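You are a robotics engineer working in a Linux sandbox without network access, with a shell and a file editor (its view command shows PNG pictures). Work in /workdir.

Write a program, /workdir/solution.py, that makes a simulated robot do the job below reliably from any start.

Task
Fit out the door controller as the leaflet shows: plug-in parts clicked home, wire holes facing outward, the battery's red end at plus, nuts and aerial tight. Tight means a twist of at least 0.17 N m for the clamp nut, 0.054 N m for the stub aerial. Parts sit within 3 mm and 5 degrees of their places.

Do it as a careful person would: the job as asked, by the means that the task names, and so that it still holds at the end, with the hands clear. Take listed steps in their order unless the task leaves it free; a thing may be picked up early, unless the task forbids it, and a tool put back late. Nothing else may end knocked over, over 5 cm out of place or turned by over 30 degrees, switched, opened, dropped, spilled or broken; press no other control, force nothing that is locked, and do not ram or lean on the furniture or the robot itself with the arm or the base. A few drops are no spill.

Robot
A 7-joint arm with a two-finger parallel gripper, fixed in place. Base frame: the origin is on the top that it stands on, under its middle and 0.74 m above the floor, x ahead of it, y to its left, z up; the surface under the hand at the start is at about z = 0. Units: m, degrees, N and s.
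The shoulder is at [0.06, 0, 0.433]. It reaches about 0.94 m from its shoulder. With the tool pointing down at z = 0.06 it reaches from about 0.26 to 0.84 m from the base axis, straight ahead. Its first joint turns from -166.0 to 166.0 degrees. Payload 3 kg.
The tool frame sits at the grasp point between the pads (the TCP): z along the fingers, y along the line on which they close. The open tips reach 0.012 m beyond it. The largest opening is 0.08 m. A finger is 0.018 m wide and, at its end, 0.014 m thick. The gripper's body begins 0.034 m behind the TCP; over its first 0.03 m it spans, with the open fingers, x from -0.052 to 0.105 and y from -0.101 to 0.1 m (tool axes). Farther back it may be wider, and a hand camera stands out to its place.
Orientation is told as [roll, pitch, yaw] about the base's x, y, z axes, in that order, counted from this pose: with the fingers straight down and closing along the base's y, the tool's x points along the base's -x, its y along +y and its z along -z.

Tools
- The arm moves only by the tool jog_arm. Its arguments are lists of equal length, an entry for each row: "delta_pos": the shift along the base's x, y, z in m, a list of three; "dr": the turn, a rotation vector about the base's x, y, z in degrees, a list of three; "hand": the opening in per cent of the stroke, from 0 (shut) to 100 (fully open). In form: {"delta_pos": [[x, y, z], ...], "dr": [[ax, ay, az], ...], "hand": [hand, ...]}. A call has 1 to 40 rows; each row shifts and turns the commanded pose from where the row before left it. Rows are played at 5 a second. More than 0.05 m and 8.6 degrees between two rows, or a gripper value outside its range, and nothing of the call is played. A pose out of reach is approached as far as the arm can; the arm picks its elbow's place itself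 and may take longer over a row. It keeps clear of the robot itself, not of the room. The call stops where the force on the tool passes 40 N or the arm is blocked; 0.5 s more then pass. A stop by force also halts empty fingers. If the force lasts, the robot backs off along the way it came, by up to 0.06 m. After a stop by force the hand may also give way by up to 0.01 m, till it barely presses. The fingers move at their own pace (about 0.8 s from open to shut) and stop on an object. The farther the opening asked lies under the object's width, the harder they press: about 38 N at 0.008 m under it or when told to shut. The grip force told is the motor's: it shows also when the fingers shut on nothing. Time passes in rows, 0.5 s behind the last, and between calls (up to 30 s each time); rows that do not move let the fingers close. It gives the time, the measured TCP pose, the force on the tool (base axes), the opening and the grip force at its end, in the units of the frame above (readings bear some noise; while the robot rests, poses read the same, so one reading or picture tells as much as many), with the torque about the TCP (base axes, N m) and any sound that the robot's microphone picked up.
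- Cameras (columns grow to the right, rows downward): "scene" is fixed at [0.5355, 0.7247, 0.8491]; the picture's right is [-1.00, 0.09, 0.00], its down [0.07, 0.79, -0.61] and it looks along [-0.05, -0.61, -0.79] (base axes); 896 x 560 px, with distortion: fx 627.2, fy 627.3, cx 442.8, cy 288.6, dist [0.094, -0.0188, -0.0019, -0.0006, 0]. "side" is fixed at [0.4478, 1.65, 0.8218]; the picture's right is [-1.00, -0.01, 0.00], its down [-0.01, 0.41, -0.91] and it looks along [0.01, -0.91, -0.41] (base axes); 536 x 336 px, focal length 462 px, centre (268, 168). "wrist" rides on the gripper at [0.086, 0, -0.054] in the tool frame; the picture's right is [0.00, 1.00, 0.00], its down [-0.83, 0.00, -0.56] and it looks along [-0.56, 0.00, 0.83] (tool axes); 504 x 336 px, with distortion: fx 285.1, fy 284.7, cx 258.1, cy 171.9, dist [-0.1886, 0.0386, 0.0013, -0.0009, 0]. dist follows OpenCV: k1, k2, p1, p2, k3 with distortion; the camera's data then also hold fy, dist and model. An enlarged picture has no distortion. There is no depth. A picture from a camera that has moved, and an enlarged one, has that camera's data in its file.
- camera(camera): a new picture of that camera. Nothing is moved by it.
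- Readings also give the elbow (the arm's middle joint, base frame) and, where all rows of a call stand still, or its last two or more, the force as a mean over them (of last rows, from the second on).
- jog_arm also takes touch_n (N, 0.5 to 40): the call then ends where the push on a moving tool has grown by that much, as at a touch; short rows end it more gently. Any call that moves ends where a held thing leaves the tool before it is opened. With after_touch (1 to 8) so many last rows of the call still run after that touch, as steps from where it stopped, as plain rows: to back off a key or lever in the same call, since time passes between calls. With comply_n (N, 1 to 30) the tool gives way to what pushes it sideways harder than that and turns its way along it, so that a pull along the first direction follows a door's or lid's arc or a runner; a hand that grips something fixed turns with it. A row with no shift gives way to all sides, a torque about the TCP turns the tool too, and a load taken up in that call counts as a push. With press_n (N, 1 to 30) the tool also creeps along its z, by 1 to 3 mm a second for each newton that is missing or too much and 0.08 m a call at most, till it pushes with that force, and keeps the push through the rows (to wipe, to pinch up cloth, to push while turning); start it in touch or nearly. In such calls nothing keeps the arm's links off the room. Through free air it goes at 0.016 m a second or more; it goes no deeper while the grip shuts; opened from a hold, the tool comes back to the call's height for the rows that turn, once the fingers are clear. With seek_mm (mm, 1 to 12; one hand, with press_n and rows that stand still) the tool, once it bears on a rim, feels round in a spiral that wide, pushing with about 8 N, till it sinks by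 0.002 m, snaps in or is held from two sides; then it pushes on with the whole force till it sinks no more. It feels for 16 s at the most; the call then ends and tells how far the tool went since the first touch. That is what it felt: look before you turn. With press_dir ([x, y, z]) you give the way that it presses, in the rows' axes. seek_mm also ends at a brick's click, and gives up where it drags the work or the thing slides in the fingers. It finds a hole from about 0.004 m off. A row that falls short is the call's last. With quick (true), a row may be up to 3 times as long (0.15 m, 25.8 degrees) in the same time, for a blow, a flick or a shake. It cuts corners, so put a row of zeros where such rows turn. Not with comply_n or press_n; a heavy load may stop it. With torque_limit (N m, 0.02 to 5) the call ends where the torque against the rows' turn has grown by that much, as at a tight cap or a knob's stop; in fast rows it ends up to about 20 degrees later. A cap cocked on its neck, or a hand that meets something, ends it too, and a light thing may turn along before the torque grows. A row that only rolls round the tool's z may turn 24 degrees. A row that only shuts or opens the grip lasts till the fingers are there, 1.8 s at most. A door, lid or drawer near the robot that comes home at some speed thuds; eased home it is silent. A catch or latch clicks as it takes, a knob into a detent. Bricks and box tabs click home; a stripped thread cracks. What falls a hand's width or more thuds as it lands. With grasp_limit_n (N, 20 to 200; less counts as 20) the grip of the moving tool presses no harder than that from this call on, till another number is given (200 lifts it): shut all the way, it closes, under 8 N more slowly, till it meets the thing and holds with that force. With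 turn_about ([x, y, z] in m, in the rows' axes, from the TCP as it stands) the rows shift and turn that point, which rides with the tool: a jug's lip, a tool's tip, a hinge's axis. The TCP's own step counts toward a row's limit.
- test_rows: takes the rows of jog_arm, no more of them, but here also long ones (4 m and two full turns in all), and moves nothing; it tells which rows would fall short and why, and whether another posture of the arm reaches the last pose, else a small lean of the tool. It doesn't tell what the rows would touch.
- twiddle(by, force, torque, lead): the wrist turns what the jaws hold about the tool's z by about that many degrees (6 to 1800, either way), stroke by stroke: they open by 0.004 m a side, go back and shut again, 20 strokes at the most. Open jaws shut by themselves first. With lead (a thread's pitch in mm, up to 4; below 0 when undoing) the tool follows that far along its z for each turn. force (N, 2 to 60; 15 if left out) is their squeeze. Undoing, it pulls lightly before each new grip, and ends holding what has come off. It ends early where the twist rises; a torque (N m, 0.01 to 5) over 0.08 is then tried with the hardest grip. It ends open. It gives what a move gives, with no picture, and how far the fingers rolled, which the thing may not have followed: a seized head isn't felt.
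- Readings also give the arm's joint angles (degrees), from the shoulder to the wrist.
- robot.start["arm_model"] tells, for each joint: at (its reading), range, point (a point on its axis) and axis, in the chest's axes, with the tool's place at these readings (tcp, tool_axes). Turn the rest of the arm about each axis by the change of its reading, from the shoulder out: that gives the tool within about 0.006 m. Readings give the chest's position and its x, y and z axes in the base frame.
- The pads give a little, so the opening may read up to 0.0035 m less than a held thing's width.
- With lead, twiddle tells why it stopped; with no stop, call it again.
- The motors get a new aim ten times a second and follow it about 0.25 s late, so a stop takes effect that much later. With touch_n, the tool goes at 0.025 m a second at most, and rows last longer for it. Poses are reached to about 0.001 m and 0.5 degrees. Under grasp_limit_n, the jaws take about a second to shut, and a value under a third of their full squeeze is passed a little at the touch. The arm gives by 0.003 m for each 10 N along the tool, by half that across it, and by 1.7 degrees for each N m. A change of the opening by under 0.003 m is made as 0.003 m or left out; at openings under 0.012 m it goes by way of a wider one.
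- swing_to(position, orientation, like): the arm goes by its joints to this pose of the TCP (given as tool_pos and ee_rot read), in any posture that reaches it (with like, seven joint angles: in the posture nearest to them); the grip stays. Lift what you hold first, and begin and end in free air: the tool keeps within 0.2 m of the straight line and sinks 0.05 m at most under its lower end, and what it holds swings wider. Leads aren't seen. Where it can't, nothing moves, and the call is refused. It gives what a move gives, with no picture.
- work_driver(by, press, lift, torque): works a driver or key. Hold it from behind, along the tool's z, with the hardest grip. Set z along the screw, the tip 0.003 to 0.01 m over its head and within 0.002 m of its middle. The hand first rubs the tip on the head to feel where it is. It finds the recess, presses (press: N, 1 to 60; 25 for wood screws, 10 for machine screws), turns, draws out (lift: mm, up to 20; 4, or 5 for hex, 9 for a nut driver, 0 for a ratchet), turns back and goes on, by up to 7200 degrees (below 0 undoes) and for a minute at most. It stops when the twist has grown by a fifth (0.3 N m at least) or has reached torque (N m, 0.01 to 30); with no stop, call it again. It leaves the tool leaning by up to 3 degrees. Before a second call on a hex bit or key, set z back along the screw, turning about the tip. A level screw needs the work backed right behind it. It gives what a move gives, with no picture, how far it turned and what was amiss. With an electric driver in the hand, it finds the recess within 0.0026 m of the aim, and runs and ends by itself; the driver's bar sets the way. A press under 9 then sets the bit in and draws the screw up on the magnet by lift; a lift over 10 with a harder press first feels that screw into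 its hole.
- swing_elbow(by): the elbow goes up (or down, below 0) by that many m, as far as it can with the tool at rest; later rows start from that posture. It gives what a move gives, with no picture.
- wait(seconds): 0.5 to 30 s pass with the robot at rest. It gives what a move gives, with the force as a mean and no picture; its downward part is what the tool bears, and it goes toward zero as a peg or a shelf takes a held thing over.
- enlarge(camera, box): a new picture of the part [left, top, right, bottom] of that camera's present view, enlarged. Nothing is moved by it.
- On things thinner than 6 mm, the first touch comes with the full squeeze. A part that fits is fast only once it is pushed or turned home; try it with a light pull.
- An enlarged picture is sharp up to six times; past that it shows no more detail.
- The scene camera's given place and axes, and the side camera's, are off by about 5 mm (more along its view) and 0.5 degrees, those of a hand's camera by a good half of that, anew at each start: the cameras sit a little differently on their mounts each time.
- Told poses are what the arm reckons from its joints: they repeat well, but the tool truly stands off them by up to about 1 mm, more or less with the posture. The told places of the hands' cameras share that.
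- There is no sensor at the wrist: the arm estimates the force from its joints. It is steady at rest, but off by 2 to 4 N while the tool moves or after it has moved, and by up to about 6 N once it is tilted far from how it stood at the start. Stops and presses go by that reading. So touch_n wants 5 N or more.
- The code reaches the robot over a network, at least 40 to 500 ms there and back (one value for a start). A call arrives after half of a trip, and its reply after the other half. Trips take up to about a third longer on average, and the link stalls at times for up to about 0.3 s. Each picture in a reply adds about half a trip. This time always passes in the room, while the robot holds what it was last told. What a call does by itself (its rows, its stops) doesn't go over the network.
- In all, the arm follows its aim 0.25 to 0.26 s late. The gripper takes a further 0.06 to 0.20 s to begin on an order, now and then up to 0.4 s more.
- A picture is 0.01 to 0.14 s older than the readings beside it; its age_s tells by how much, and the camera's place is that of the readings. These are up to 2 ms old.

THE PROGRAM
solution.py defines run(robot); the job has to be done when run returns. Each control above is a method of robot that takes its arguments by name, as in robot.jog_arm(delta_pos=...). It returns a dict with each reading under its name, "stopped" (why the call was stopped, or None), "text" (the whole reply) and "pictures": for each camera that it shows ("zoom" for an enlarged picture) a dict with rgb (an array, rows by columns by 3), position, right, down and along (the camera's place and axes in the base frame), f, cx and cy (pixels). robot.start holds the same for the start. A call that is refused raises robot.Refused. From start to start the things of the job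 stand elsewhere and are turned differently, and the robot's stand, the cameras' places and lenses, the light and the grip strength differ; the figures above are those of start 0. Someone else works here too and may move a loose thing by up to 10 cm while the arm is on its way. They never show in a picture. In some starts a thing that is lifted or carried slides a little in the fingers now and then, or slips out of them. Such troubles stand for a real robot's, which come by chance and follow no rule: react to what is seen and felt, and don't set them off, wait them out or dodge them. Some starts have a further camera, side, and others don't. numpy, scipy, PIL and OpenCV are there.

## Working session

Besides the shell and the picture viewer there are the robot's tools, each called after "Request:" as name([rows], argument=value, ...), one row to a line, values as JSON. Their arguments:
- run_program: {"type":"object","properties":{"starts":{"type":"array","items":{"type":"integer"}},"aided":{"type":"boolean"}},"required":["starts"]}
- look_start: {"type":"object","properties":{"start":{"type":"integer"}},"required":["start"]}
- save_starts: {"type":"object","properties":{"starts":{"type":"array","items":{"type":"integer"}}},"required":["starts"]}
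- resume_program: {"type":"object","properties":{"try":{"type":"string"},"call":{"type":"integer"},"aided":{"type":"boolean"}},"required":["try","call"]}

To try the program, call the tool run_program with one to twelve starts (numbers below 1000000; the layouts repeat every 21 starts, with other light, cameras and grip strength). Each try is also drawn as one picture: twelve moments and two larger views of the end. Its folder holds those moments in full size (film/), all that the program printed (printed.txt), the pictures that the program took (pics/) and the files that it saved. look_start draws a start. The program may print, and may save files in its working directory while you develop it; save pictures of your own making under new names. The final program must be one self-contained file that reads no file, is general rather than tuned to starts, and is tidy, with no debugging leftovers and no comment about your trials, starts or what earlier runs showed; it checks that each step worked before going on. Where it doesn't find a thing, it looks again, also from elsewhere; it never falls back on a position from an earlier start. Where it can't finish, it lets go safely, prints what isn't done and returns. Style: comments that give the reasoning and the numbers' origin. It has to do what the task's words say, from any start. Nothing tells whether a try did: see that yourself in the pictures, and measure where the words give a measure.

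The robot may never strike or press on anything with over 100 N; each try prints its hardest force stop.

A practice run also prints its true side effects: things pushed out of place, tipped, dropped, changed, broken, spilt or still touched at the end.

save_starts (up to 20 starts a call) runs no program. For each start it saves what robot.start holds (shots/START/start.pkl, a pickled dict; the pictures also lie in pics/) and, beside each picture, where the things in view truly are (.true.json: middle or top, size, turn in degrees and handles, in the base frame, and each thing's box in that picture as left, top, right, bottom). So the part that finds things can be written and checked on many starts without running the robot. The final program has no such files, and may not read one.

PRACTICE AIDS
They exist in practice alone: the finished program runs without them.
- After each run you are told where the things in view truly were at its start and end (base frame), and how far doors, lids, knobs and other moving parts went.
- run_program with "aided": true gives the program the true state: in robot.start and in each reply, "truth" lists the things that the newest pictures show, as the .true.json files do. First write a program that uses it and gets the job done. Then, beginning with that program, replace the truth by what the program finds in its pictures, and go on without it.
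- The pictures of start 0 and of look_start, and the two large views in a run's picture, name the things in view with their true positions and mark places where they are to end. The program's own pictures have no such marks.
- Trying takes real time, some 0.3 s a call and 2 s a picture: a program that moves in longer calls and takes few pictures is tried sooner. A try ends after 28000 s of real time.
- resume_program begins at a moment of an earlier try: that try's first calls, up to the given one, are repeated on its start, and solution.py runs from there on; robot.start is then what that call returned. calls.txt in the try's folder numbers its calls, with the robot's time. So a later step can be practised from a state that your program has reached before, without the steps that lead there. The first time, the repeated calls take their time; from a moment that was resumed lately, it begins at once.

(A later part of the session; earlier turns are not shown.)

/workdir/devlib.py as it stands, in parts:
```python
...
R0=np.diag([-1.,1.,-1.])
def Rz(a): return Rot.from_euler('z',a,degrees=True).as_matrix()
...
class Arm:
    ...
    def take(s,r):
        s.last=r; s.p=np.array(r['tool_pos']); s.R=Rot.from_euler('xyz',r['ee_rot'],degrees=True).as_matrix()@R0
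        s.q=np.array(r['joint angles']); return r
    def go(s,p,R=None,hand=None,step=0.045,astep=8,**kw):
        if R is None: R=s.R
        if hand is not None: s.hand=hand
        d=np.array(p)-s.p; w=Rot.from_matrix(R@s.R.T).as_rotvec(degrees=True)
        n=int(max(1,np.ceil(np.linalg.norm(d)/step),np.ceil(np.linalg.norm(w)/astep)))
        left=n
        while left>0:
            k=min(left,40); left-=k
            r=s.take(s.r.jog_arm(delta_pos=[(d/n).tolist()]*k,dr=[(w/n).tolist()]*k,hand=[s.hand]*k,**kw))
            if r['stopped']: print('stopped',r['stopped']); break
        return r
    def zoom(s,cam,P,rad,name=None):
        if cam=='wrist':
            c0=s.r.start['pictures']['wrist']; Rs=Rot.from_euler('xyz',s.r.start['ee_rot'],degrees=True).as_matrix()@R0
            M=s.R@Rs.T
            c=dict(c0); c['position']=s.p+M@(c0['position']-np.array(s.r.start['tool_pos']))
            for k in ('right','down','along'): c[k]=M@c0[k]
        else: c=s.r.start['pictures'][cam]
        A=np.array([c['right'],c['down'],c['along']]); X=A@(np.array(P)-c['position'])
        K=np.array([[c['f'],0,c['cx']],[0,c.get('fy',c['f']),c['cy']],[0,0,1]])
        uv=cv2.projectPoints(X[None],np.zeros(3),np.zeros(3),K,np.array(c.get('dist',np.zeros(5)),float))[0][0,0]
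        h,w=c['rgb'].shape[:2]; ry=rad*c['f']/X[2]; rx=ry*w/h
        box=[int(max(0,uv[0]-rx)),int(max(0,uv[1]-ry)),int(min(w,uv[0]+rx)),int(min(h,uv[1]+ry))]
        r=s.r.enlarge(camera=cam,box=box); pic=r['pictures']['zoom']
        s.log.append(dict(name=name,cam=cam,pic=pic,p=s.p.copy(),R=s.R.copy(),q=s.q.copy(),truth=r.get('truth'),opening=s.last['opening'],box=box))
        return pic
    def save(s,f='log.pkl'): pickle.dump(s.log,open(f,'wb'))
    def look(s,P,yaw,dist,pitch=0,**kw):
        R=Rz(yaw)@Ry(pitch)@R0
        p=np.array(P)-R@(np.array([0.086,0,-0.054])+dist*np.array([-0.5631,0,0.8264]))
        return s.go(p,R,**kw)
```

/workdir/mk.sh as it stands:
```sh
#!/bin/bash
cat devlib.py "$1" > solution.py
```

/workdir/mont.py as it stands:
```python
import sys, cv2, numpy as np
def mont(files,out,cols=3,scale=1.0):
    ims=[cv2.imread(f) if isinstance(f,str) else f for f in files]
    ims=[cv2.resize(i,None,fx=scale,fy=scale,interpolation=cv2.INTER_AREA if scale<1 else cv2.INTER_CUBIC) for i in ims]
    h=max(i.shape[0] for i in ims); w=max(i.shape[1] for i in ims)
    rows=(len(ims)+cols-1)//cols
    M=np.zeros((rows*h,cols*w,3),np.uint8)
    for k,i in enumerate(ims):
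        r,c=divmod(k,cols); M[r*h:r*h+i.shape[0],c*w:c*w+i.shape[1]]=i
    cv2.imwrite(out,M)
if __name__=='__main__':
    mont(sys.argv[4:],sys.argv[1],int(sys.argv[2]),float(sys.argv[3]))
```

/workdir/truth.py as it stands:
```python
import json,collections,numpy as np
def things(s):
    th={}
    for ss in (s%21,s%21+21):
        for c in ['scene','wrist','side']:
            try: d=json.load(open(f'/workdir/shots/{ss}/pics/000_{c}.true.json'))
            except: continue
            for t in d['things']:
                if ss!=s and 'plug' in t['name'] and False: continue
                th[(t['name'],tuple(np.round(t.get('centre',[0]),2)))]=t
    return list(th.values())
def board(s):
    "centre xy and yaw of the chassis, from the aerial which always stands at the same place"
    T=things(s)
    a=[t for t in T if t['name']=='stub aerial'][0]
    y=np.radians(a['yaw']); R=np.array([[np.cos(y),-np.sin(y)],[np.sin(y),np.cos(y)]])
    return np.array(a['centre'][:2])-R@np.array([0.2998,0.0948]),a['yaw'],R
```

View /workdir/v/m1.png

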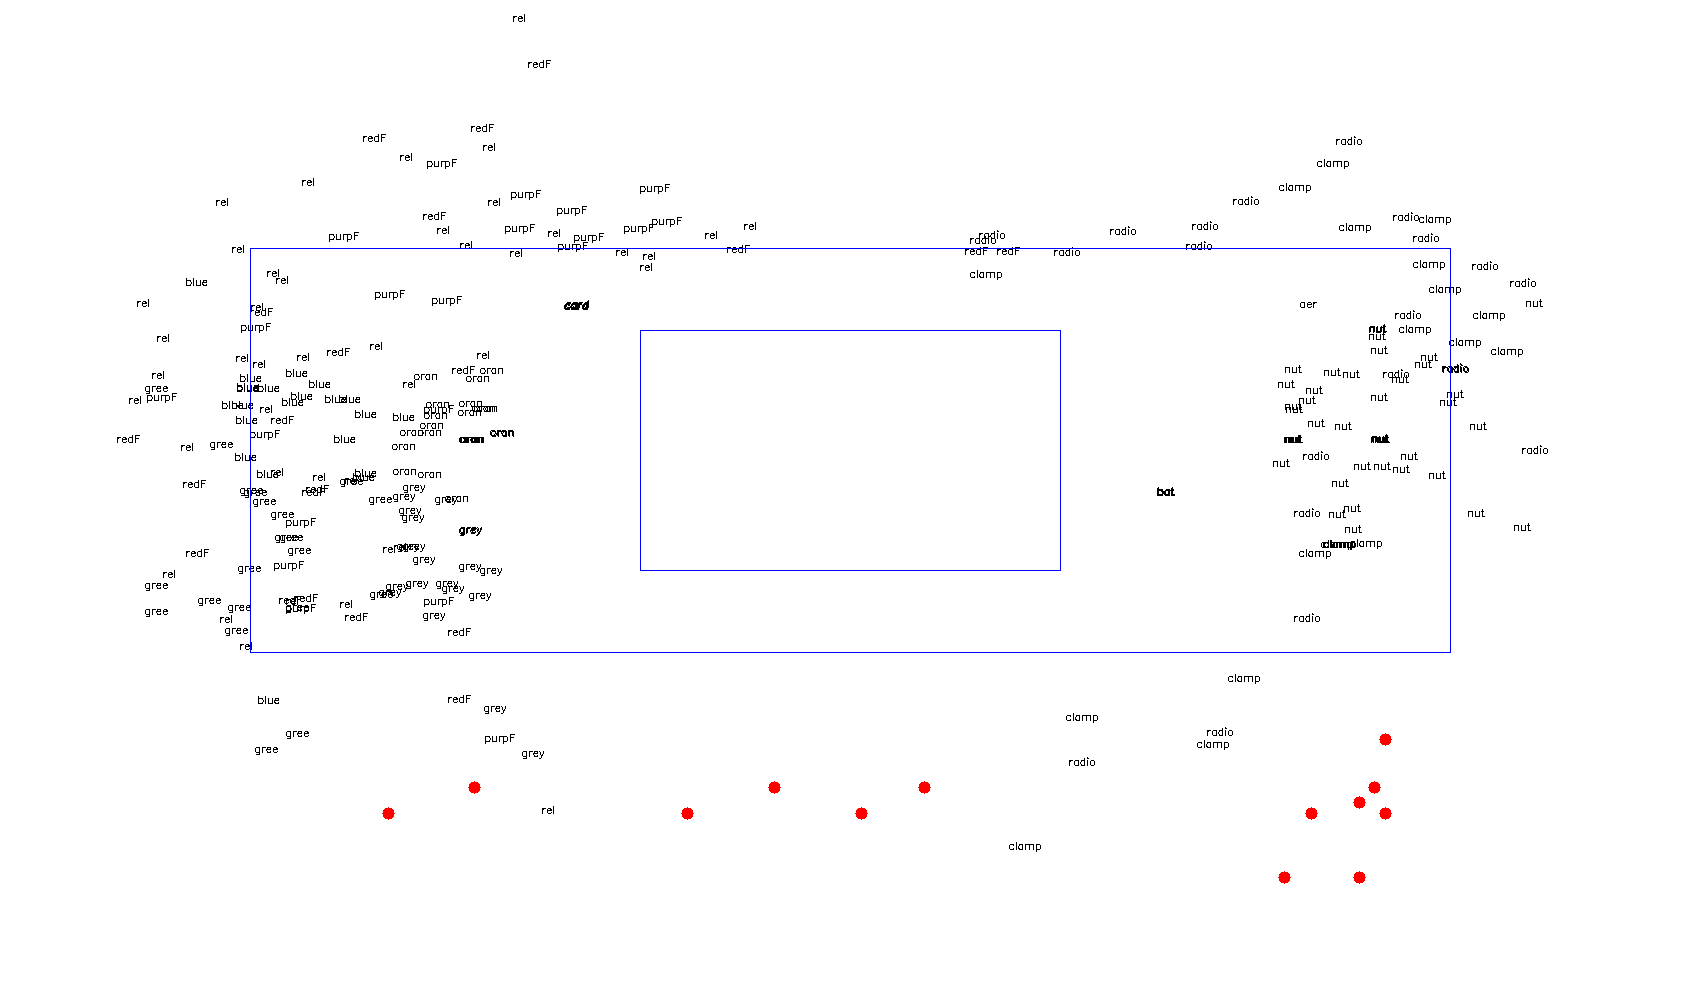

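```bash
cd /workdir && python3 - <<'EOF'
s=open('devlib.py').read()
s=s.replace("            if r['stopped']: print('stopped',r['stopped']); break\n","            if r['stopped']: print('stopped',r['stopped']); break\n        if np.linalg.norm(s.p-np.array(p))>0.004 and not kw: print('SHORT',np.round(p,3),r['text'][:600])\n")
s=s.replace("        r=s.r.enlarge(camera=cam,box=box)","        if box[2]-box[0]<8 or box[3]-box[1]<8: print('out of view',name); return\n        r=s.r.enlarge(camera=cam,box=box)")
open('devlib.py','w').write(s)
EOF
cat > e1.py <<'EOF'
def run(robot):
    a=Arm(robot)
    T=robot.start['truth']
    t0=time.time()
    T=[t for t in T if 'size' in t and not t['name'].startswith('controller')]
    T.sort(key=lambda t:np.arctan2(t['centre'][1],t['centre'][0]))
    for t in T:
        P=np.array(t['centre'])
        az=np.degrees(np.arctan2(P[1],P[0]-0.06))
        a.go([a.p[0],a.p[1],max(0.2,a.p[2])])
        az0=np.degrees(np.arctan2(a.p[1],a.p[0]-0.06))
        for x in np.linspace(az0,az,int(abs(az-az0)/40)+2)[1:]:
            if abs(az-az0)>30: a.go([0.06+0.42*np.cos(np.radians(x)),0.42*np.sin(np.radians(x)),0.28],Rz(x)@R0)
        for yaw in (az-80,az+10,az+100,az+180):
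            a.look(P,yaw,0.24 if t['size'][2]>0.05 else 0.2)
            a.zoom('wrist',P,max(0.022,0.62*max(t['size'])),t['name'])
        a.go(a.p,Rz(az+80)@R0); a.go(a.p,Rz(az)@R0)
    a.save()
    print(time.time()-t0)
EOF
./mk.sh e1.py
```

```text
(no output)
```

Request:
run_program(starts=[7], aided=true)

```text
start 7: the program ran to its end; ended at 286 s after 168 calls; force stops 0; side effects: none; picture: runs/005_start7/film.png
truly, at the start (base frame, m): standby battery middle [0.071, -0.29, 0.036], turned -135.0 degrees; battery clamp middle [-0.032, -0.343, 0.013], turned -135.0 degrees; orange terminal plug middle [0.428, 0.051, 0.016], turned -115.0 degrees; green terminal plug middle [0.375, 0.258, 0.008], turned 131.0 degrees; blue terminal plug middle [0.457, 0.083, 0.016], turned -37.0 degrees; grey terminal plug middle [0.39, 0.093, 0.018], turned 124.0 degrees; lock relay middle [0.641, 0.103, 0.011], turned -95.0 degrees; lock relay middle [0.391, -0.22, 0.019], turned -24.0 degrees; purple plug-in fuse middle [0.458, -0.189, 0.003], turned -136.0 degrees; red plug-in fuse middle [0.26, -0.327, 0.011], turned -165.0 degrees; speech card middle [0.438, -0.098, 0.024], turned -135.0 degrees; radio module middle [0.216, -0.39, 0.018], turned 180.0 degrees; clamp nut middle [0.049, -0.424, 0.016], turned 117.0 degrees; clamp nut middle [-0.114, -0.441, 0.008], turned 73.0 degrees; stub aerial middle [0.092, -0.445, 0.041], turned -135.0 degrees; controller leaflet middle [0.471, -0.345, 0.133], turned -134.0 degrees
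truly, at the end (base frame, m): standby battery middle [0.071, -0.29, 0.036], turned -135.0 degrees; battery clamp middle [-0.032, -0.343, 0.013], turned -135.0 degrees; orange terminal plug middle [0.428, 0.051, 0.016], turned -115.0 degrees; green terminal plug middle [0.375, 0.258, 0.008], turned 131.0 degrees; blue terminal plug middle [0.457, 0.083, 0.016], turned -37.0 degrees; grey terminal plug middle [0.39, 0.093, 0.018], turned 124.0 degrees; lock relay middle [0.641, 0.103, 0.011], turned -95.0 degrees; lock relay middle [0.391, -0.22, 0.019], turned -24.0 degrees; purple plug-in fuse middle [0.458, -0.189, 0.003], turned -136.0 degrees; red plug-in fuse middle [0.26, -0.327, 0.011], turned -165.0 degrees; speech card middle [0.438, -0.098, 0.024], turned -135.0 degrees; radio module middle [0.216, -0.39, 0.018], turned 180.0 degrees; clamp nut middle [0.049, -0.424, 0.016], turned 117.0 degrees; clamp nut middle [-0.114, -0.441, 0.008], turned 73.0 degrees; stub aerial middle [0.092, -0.445, 0.041], turned -135.0 degrees
SHORT [ 0.061 -0.242  0.18 ] time_s: 88.1
tool_pos: [0.0704, -0.2491, 0.1797]
ee_rot: [-0.1, 0.0, -91.7]
ft_force: [-0.4, -0.3, 0.5]
ft_torque: [0.08, 0.07, 0.07]
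opening: 0.08
finger_force: 0.1
joint angles: [32.5, 55.6, -85.2, 173.9, 90.5, 55.2, -48.4]
elbow: [0.3269, 0.073, 0.6058]
out of reach, approached as far as the arm can: row 11 (row 11: joint 4 at its end (1 is at the shoulder); short by 0.006 m and 7.0 degrees)
joints allow a turn about the tool's z of: [160.0, -160.0]
chest position: [0.0001, -0.0001, 0.433]
chest axes: [[1.0, 0.0, 0.0], [0.0, 1.0, 0.0], [0.0, 0.0, 1.0]]
391.3014090061188
```

```bash
cd /workdir; ls runs/*start7
```

```text
calls.txt
film
film.png
log.pkl
pics
printed.txt
solution.py
```

```bash
cd /workdir && python3 - <<'EOF'
import pickle,cv2
from mont import mont
L=pickle.load(open('runs/005_start7/log.pkl','rb'))
print([l['name'] for l in L[::4]])
sel=[l for l in L if 'terminal' in l['name']]
mont([l['pic']['rgb'][:,:,::-1] for l in sel],'v/m1.png',4)
sel=[l for l in L if 'relay' in l['name'] or 'fuse' in l['name']]
mont([l['pic']['rgb'][:,:,::-1] for l in sel],'v/m2.png',4)
sel=[l for l in L if any(k in l['name'] for k in ('batt','nut','aerial','card','radio'))]
mont([l['pic']['rgb'][:,:,::-1] for l in sel],'v/m3.png',4,0.85)
EOF
```

```text
['clamp nut', 'battery clamp', 'clamp nut', 'stub aerial', 'standby battery', 'radio module', 'red plug-in fuse', 'lock relay', 'purple plug-in fuse', 'speech card', 'orange terminal plug', 'lock relay', 'blue terminal plug', 'grey terminal plug', 'green terminal plug']
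```

View /workdir/v/m1.png

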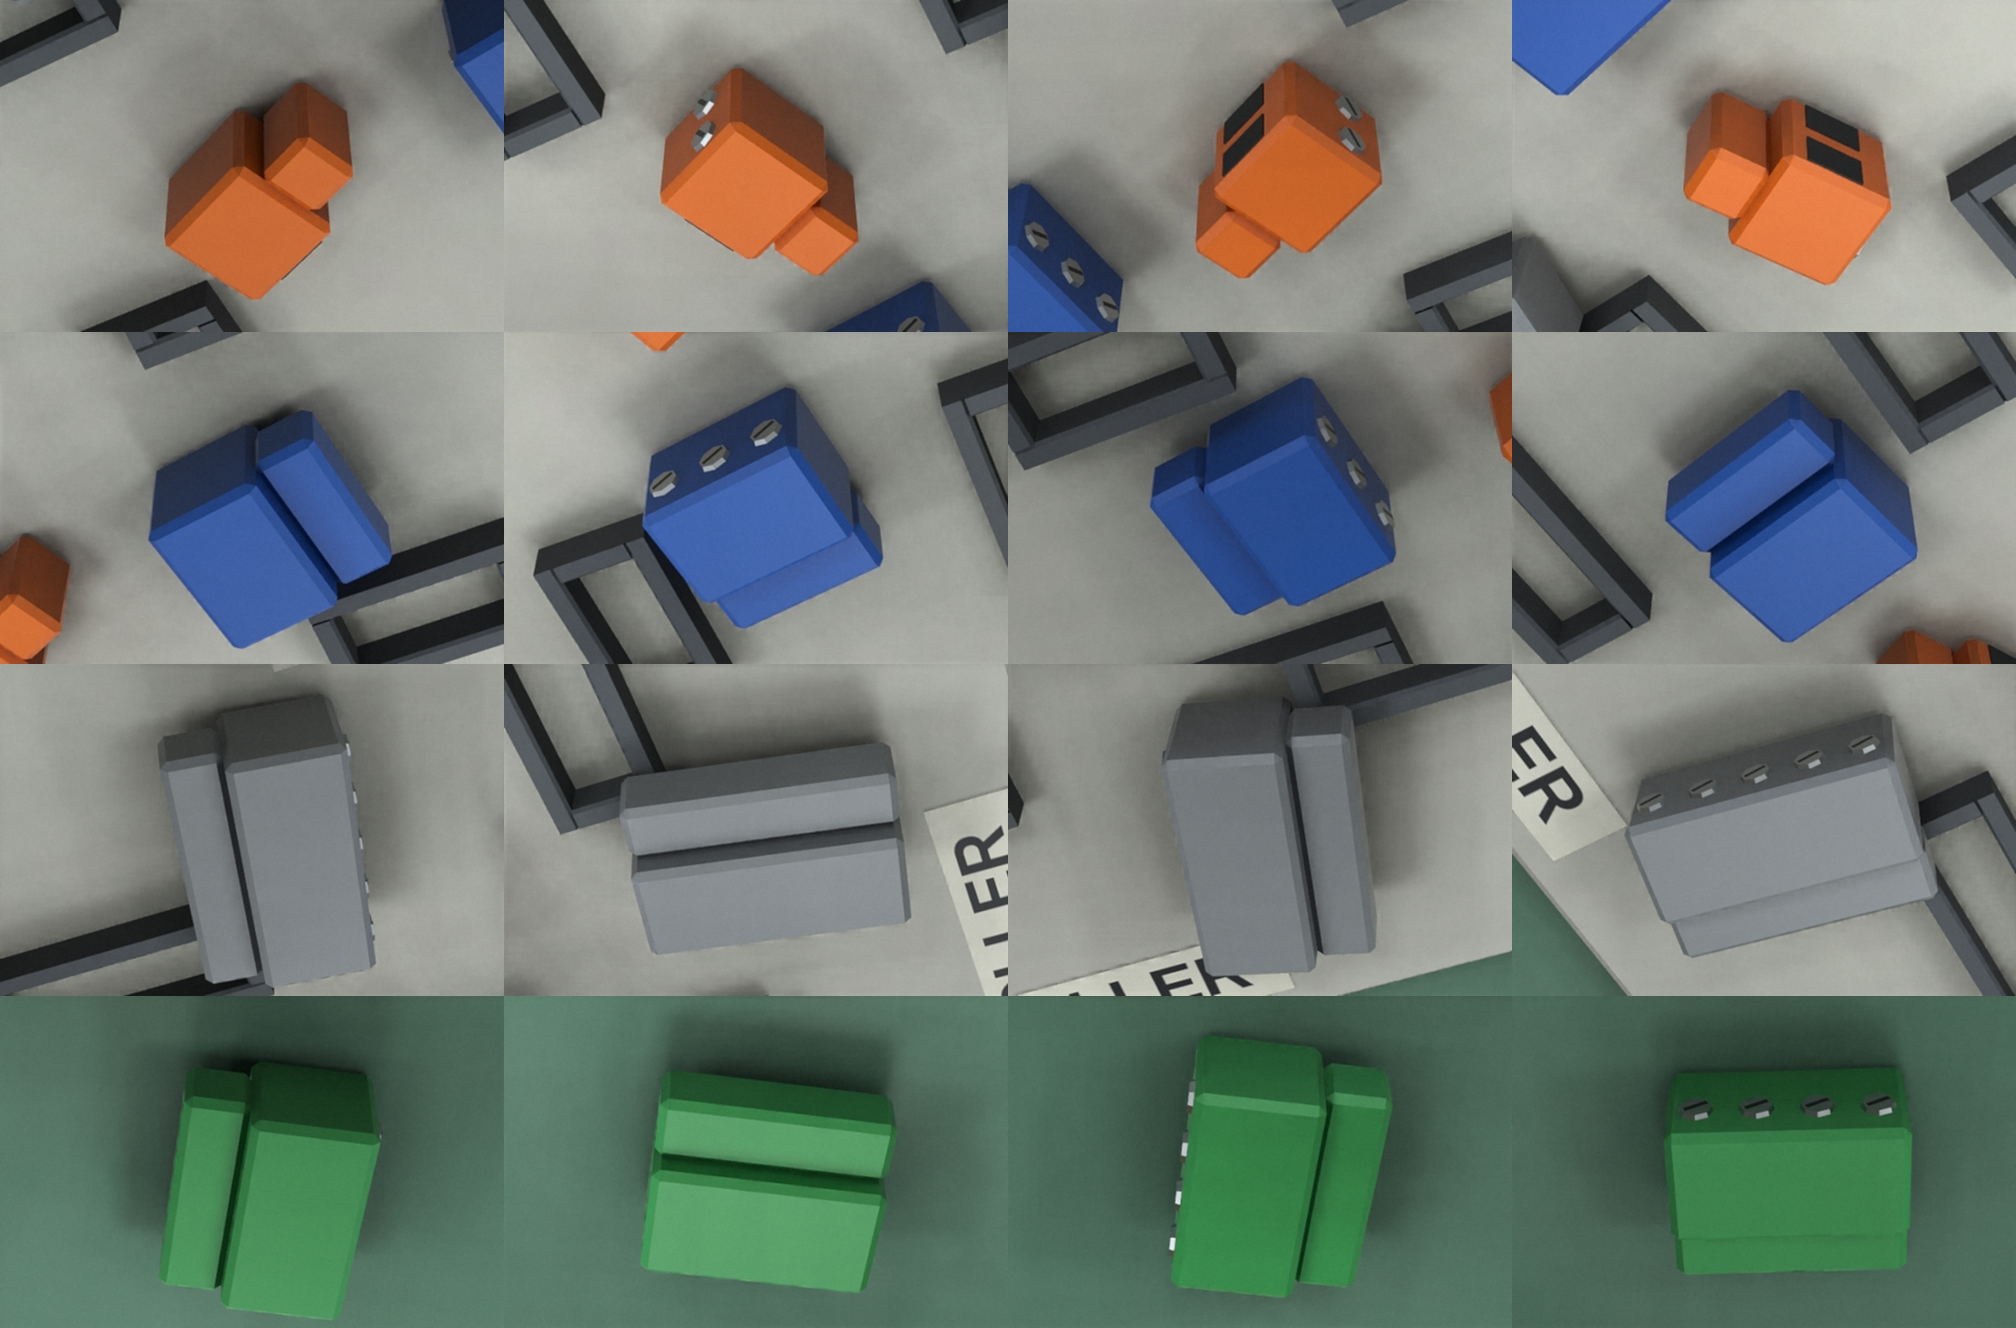

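View /workdir/v/m2.png

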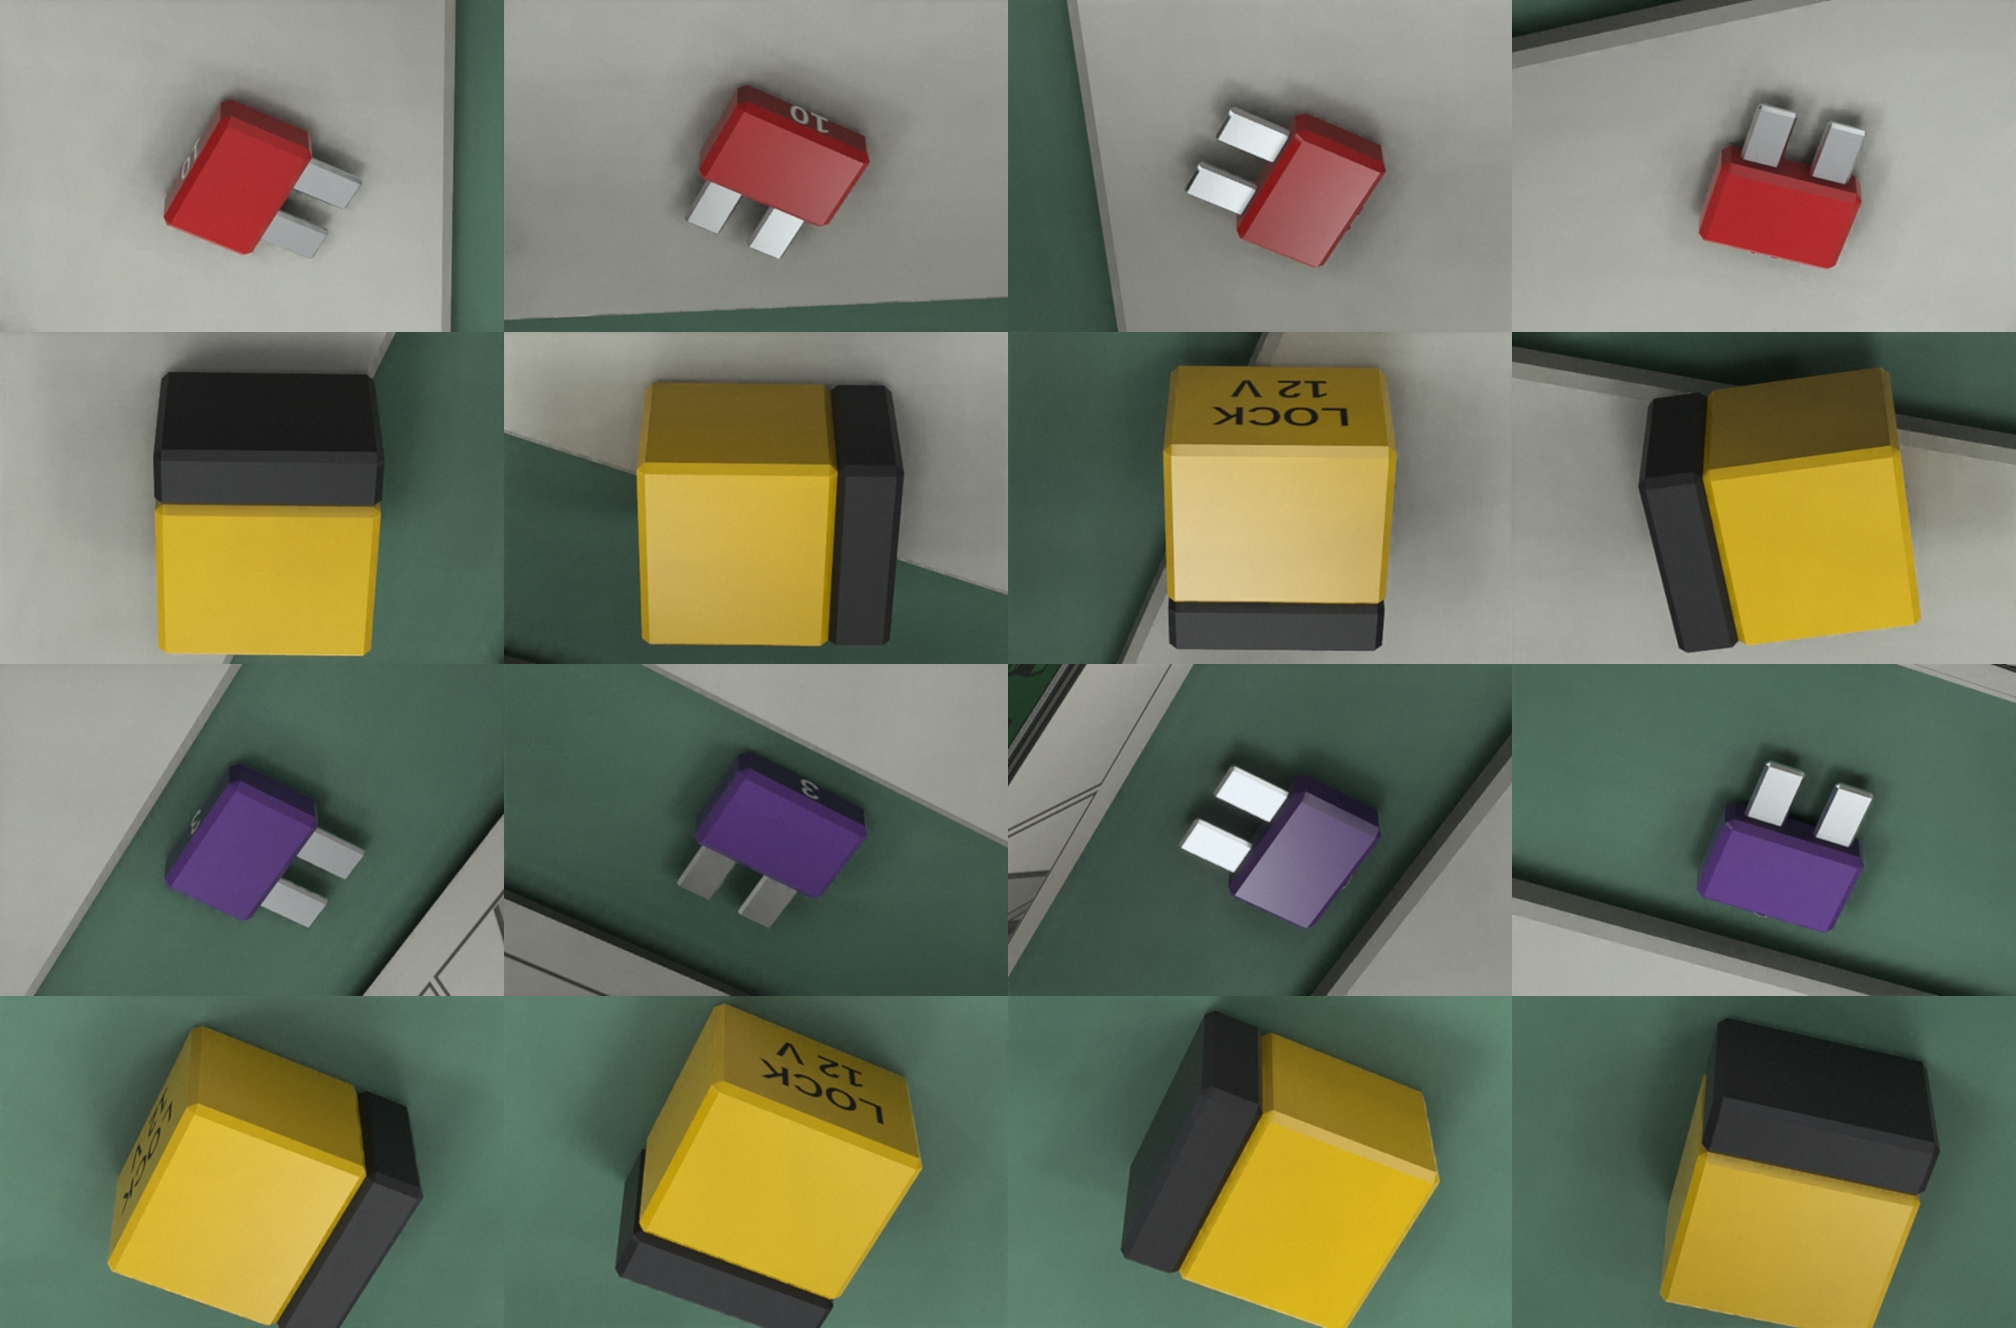

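View /workdir/v/m3.png

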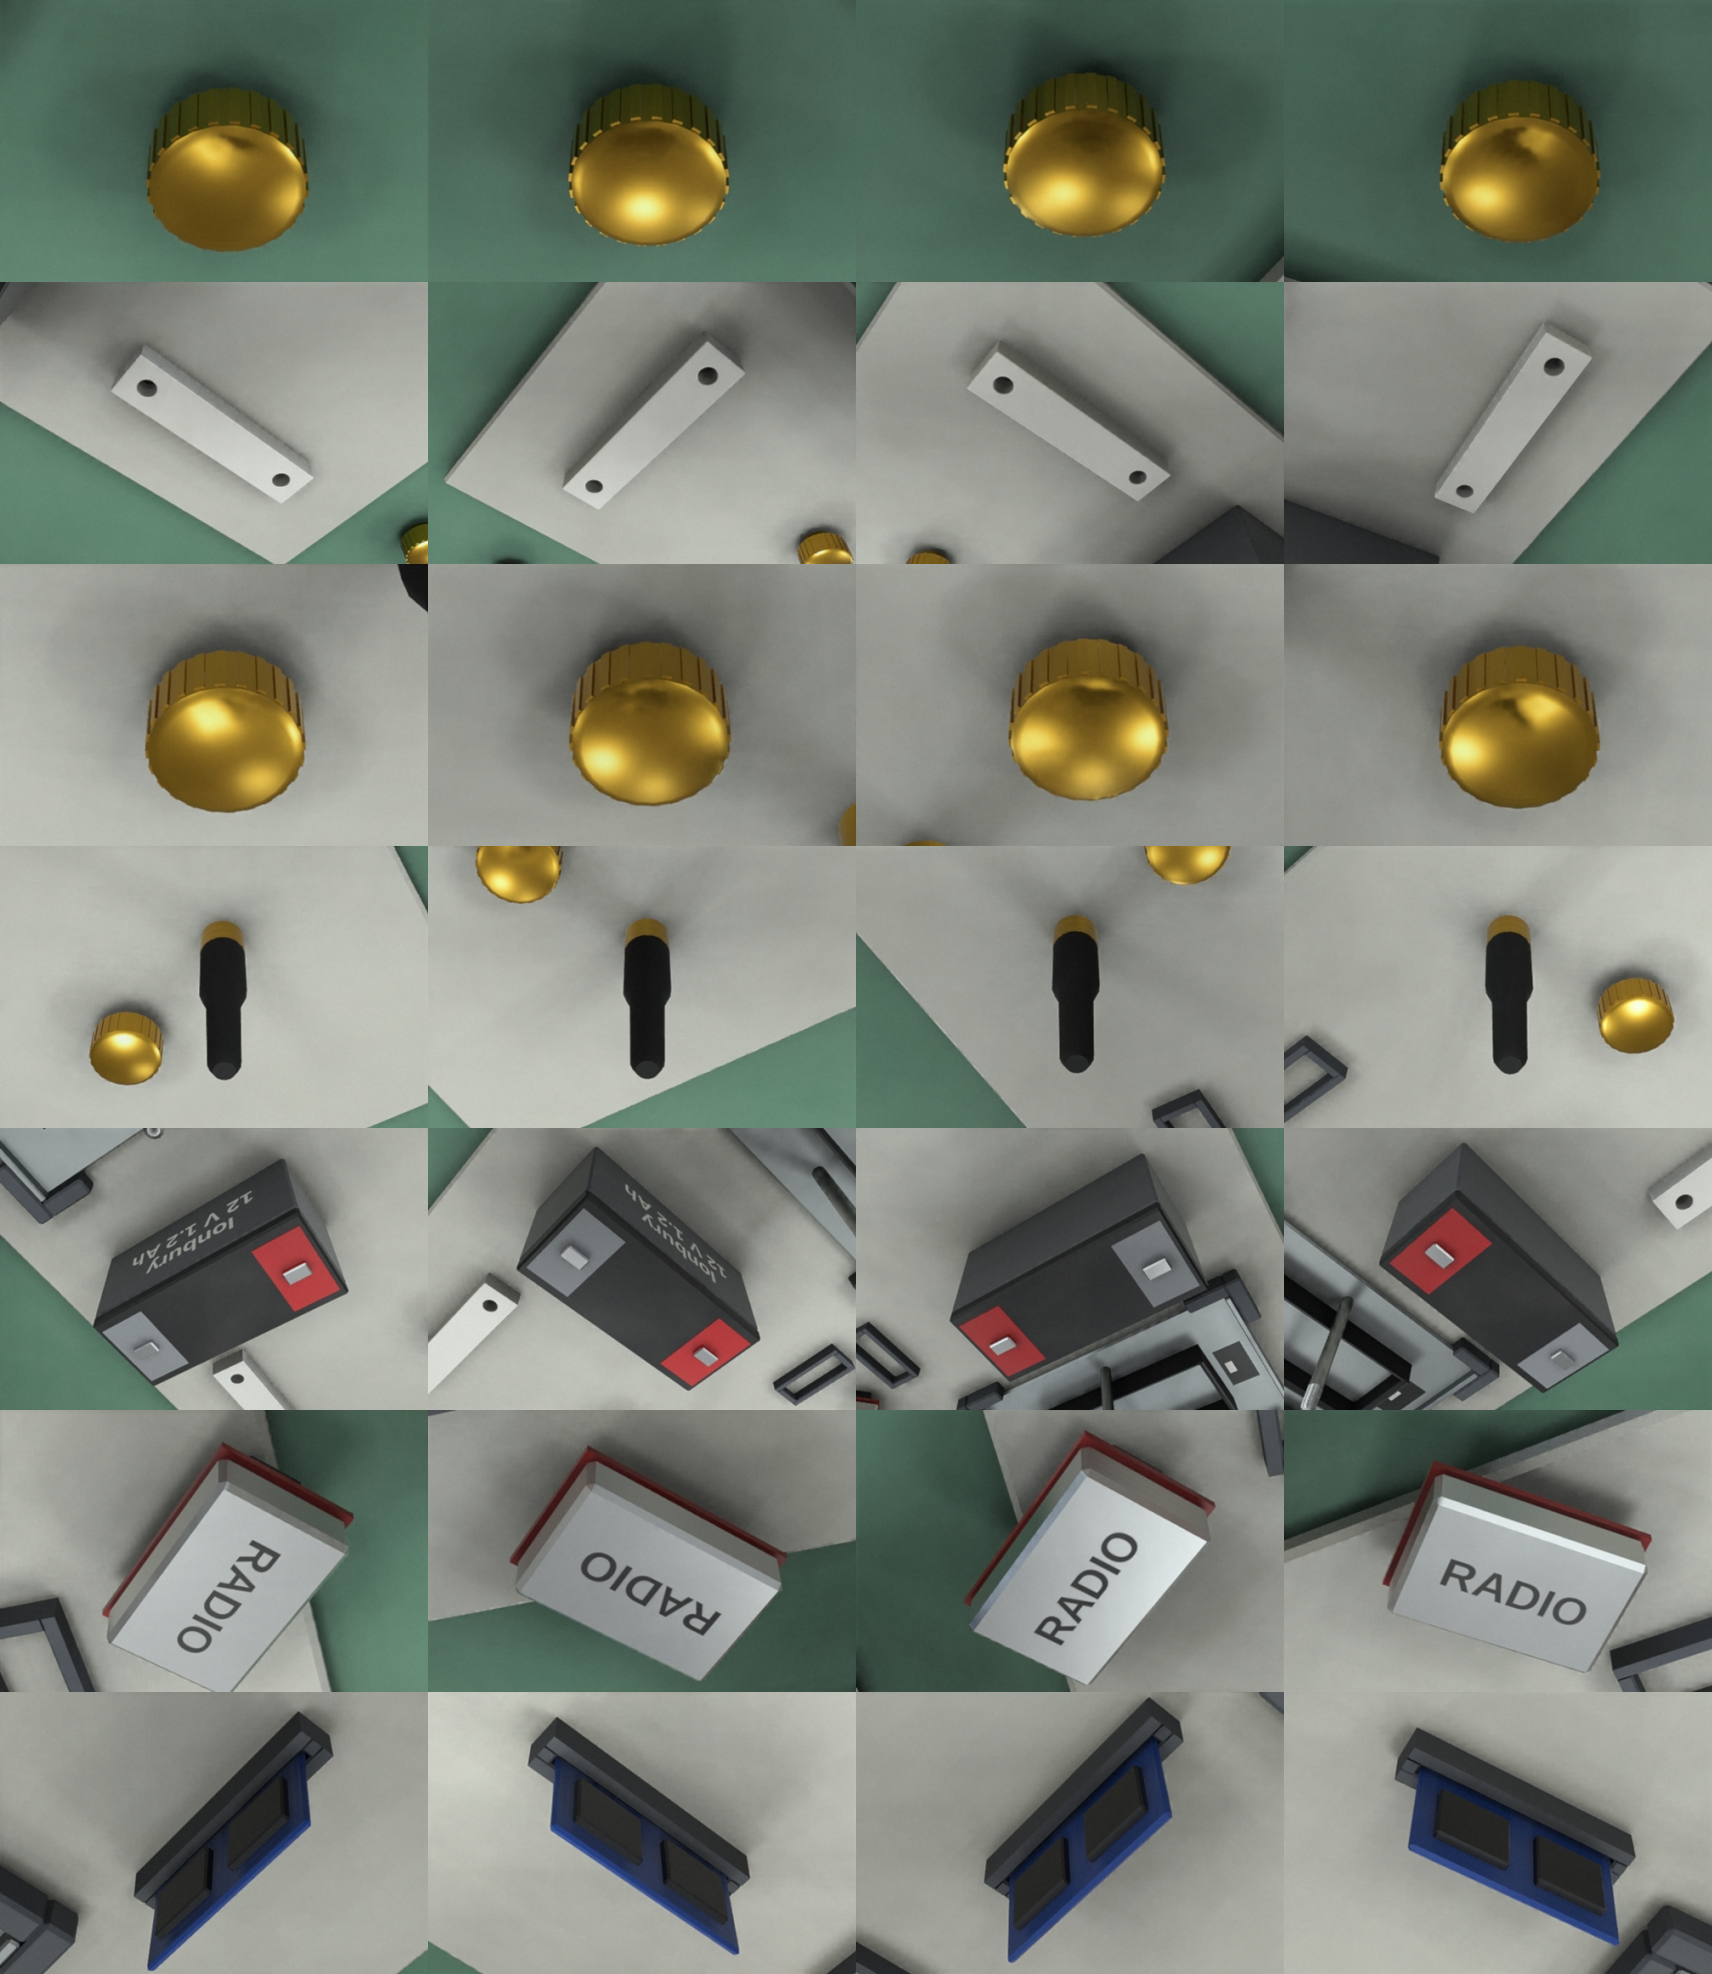

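```bash
cd /workdir
cat > e2.py <<'EOF'
def run(robot):
    a=Arm(robot)
    T=robot.start['truth']
    t0=time.time()
    ae=[t for t in T if t['name']=='stub aerial'][0]
    B=Rz(ae['yaw']); c=np.array([*ae['centre'][:2],0])-B@[0.2998,0.0948,0]
    print(c,ae['yaw'])
    W=lambda x,y,z:c+B@[x,y,z]
    def azof(P): return np.degrees(np.arctan2(P[1],P[0]-0.06))
    def fingers(tag):
        a.zoom('wrist',a.p+a.R@[0,0,-0.005],0.035,tag)
    for h in (100,50,25,0):
        a.go(a.p,hand=h); a.take(robot.wait(seconds=1)); 
        if h>=50:
            for sg in(-1,1): a.zoom('wrist',a.p+a.R@[0,sg*0.0004*h,0],0.02,'finger')
        else: a.zoom('wrist',a.p,0.02,'finger')
    a.go(a.p,hand=100)
    pts=[(-0.1,-0.04),(-0.02,-0.04),(-0.1,0.04),(-0.02,0.04),(0.085,-0.04),(0.085,0.04)]
    az=azof(c)
    for dy,pitch in ((-90,0),(0,0),(90,0),(180,0),(45,30)):
        for x,y in pts:
            P=W(x,y,0.025)
            a.look(P,az+dy,0.26,pitch)
            a.zoom('wrist',P,0.052,'chassis')
        P=W(0,0,0.02); a.look(P,az+dy,0.3,pitch); a.zoom('wrist',P,0.13,'wide')
    for dy in (0,90):
        for x,y in [(-0.2,-0.03),(-0.2,0.08),(-0.3,-0.03),(-0.3,0.08),(0.2,0.09)]:
            P=W(x,y,0.01); a.look(P,azof(P)+dy,0.26); a.zoom('wrist',P,0.07,'nests')
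    a.save()
    print(time.time()-t0)
EOF
./mk.sh e2.py; python3 - <<'EOF'
import pickle,numpy as np
for s in range(0,40,2):
    d=pickle.load(open(f'shots/{s}/start.pkl','rb'));w=d['pictures']['wrist']
    print(s,d['chest position'],d['tool_pos'],d['ee_rot'],w['f'],w['cx'],w['cy'],w['dist'][:2],w['rgb'].shape,d['pictures']['scene']['rgb'].shape,len(d['pictures']))
EOF
```

```text
0 [0.0001, -0.0001, 0.4331] [0.4849, 0.0215, 0.3001] [0.0, 0.0, 0.2] 285.1 258.1 171.9 [-0.1886  0.0386] (336, 504, 3) (560, 896, 3) 3
2 [-0.0001, 0.0001, 0.4329] [0.5554, -0.0696, 0.2474] [0.0, 0.0, 0.0] 285.1 258.1 171.9 [-0.1886  0.0386] (336, 504, 3) (560, 896, 3) 3
4 [-0.0001, 0.0, 0.433] [0.49, -0.1217, 0.274] [0.0, 0.0, 0.0] 285.1 258.1 171.9 [-0.1886  0.0386] (336, 504, 3) (560, 896, 3) 3
6 [0.0001, -0.0001, 0.433] [0.1276, 0.4381, 0.3208] [0.1, 0.1, -0.2] 285.1 258.1 171.9 [-0.1886  0.0386] (336, 504, 3) (560, 896, 3) 3
8 [0.0, 0.0002, 0.4329] [0.4689, -0.1269, 0.319] [-0.1, -0.1, 0.0] 285.1 258.1 171.9 [-0.1886  0.0386] (336, 504, 3) (560, 896, 3) 3
10 [0.0001, -0.0001, 0.433] [0.4188, -0.2834, 0.2718] [0.0, 0.1, 0.0] 285.1 258.1 171.9 [-0.1886  0.0386] (336, 504, 3) (560, 896, 3) 3
12 [0.0, -0.0002, 0.4331] [0.4592, 0.1569, 0.3149] [0.0, -0.1, 0.0] 285.1 258.1 171.9 [-0.1886  0.0386] (336, 504, 3) (560, 896, 3) 3
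14 [-0.0, -0.0001, 0.433] [0.5514, 0.0213, 0.2983] [0.0, 0.1, 0.0] 285.1 258.1 171.9 [-0.1886  0.0386] (336, 504, 3) (560, 896, 3) 3
16 [-0.0, 0.0, 0.433] [0.1414, 0.4645, 0.2614] [0.0, 0.0, 0.1] 285.1 258.1 171.9 [-0.1886  0.0386] (336, 504, 3) (560, 896, 3) 3
18 [0.0001, 0.0001, 0.4329] [0.2086, -0.4723, 0.3244] [0.0, 0.0, 0.0] 285.1 258.1 171.9 [-0.1886  0.0386] (336, 504, 3) (560, 896, 3) 3
20 [-0.0001, 0.0002, 0.433] [0.4774, -0.0857, 0.2548] [0.0, 0.0, 0.0] 285.1 258.1 171.9 [-0.1886  0.0386] (336, 504, 3) (560, 896, 3) 3
22 [-0.0001, -0.0, 0.4329] [0.4829, 0.2833, 0.2973] [0.0, 0.0, 0.1] 285.1 258.1 171.9 [-0.1886  0.0386] (336, 504, 3) (560, 896, 3) 3
24 [0.0, 0.0001, 0.4329] [0.2614, 0.4648, 0.2844] [0.0, 0.0, -0.1] 285.1 258.1 171.9 [-0.1886  0.0386] (336, 504, 3) (560, 896, 3) 3
26 [0.0, -0.0001, 0.433] [0.0186, 0.4472, 0.279] [0.0, 0.0, 0.0] 285.1 258.1 171.9 [-0.1886  0.0386] (336, 504, 3) (560, 896, 3) 3
28 [0.0, -0.0, 0.4329] [0.2046, -0.3403, 0.3525] [0.0, 0.0, 0.0] 285.1 258.1 171.9 [-0.1886  0.0386] (336, 504, 3) (560, 896, 3) 3
30 [-0.0001, -0.0, 0.433] [0.3542, 0.3317, 0.2619] [0.0, 0.0, 0.1] 285.1 258.1 171.9 [-0.1886  0.0386] (336, 504, 3) (560, 896, 3) 3
32 [-0.0, -0.0001, 0.4331] [0.3046, -0.2896, 0.2994] [0.0, 0.0, 0.2] 285.1 258.1 171.9 [-0.1886  0.0386] (336, 504, 3) (560, 896, 3) 3
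34 [-0.0001, -0.0001, 0.433] [0.4091, 0.2608, 0.2609] [-0.1, 0.0, 0.0] 285.1 258.1 171.9 [-0.1886  0.0386] (336, 504, 3) (560, 896, 3) 3
36 [0.0, -0.0001, 0.4331] [0.2827, -0.417, 0.2563] [0.0, 0.0, -0.1] 285.1 258.1 171.9 [-0.1886  0.0386] (336, 504, 3) (560, 896, 3) 3
38 [-0.0, 0.0, 0.433] [0.4577, -0.1615, 0.2987] [0.0, -0.1, -0.1] 285.1 258.1 171.9 [-0.1886  0.0386] (336, 504, 3) (560, 896, 3) 3
```

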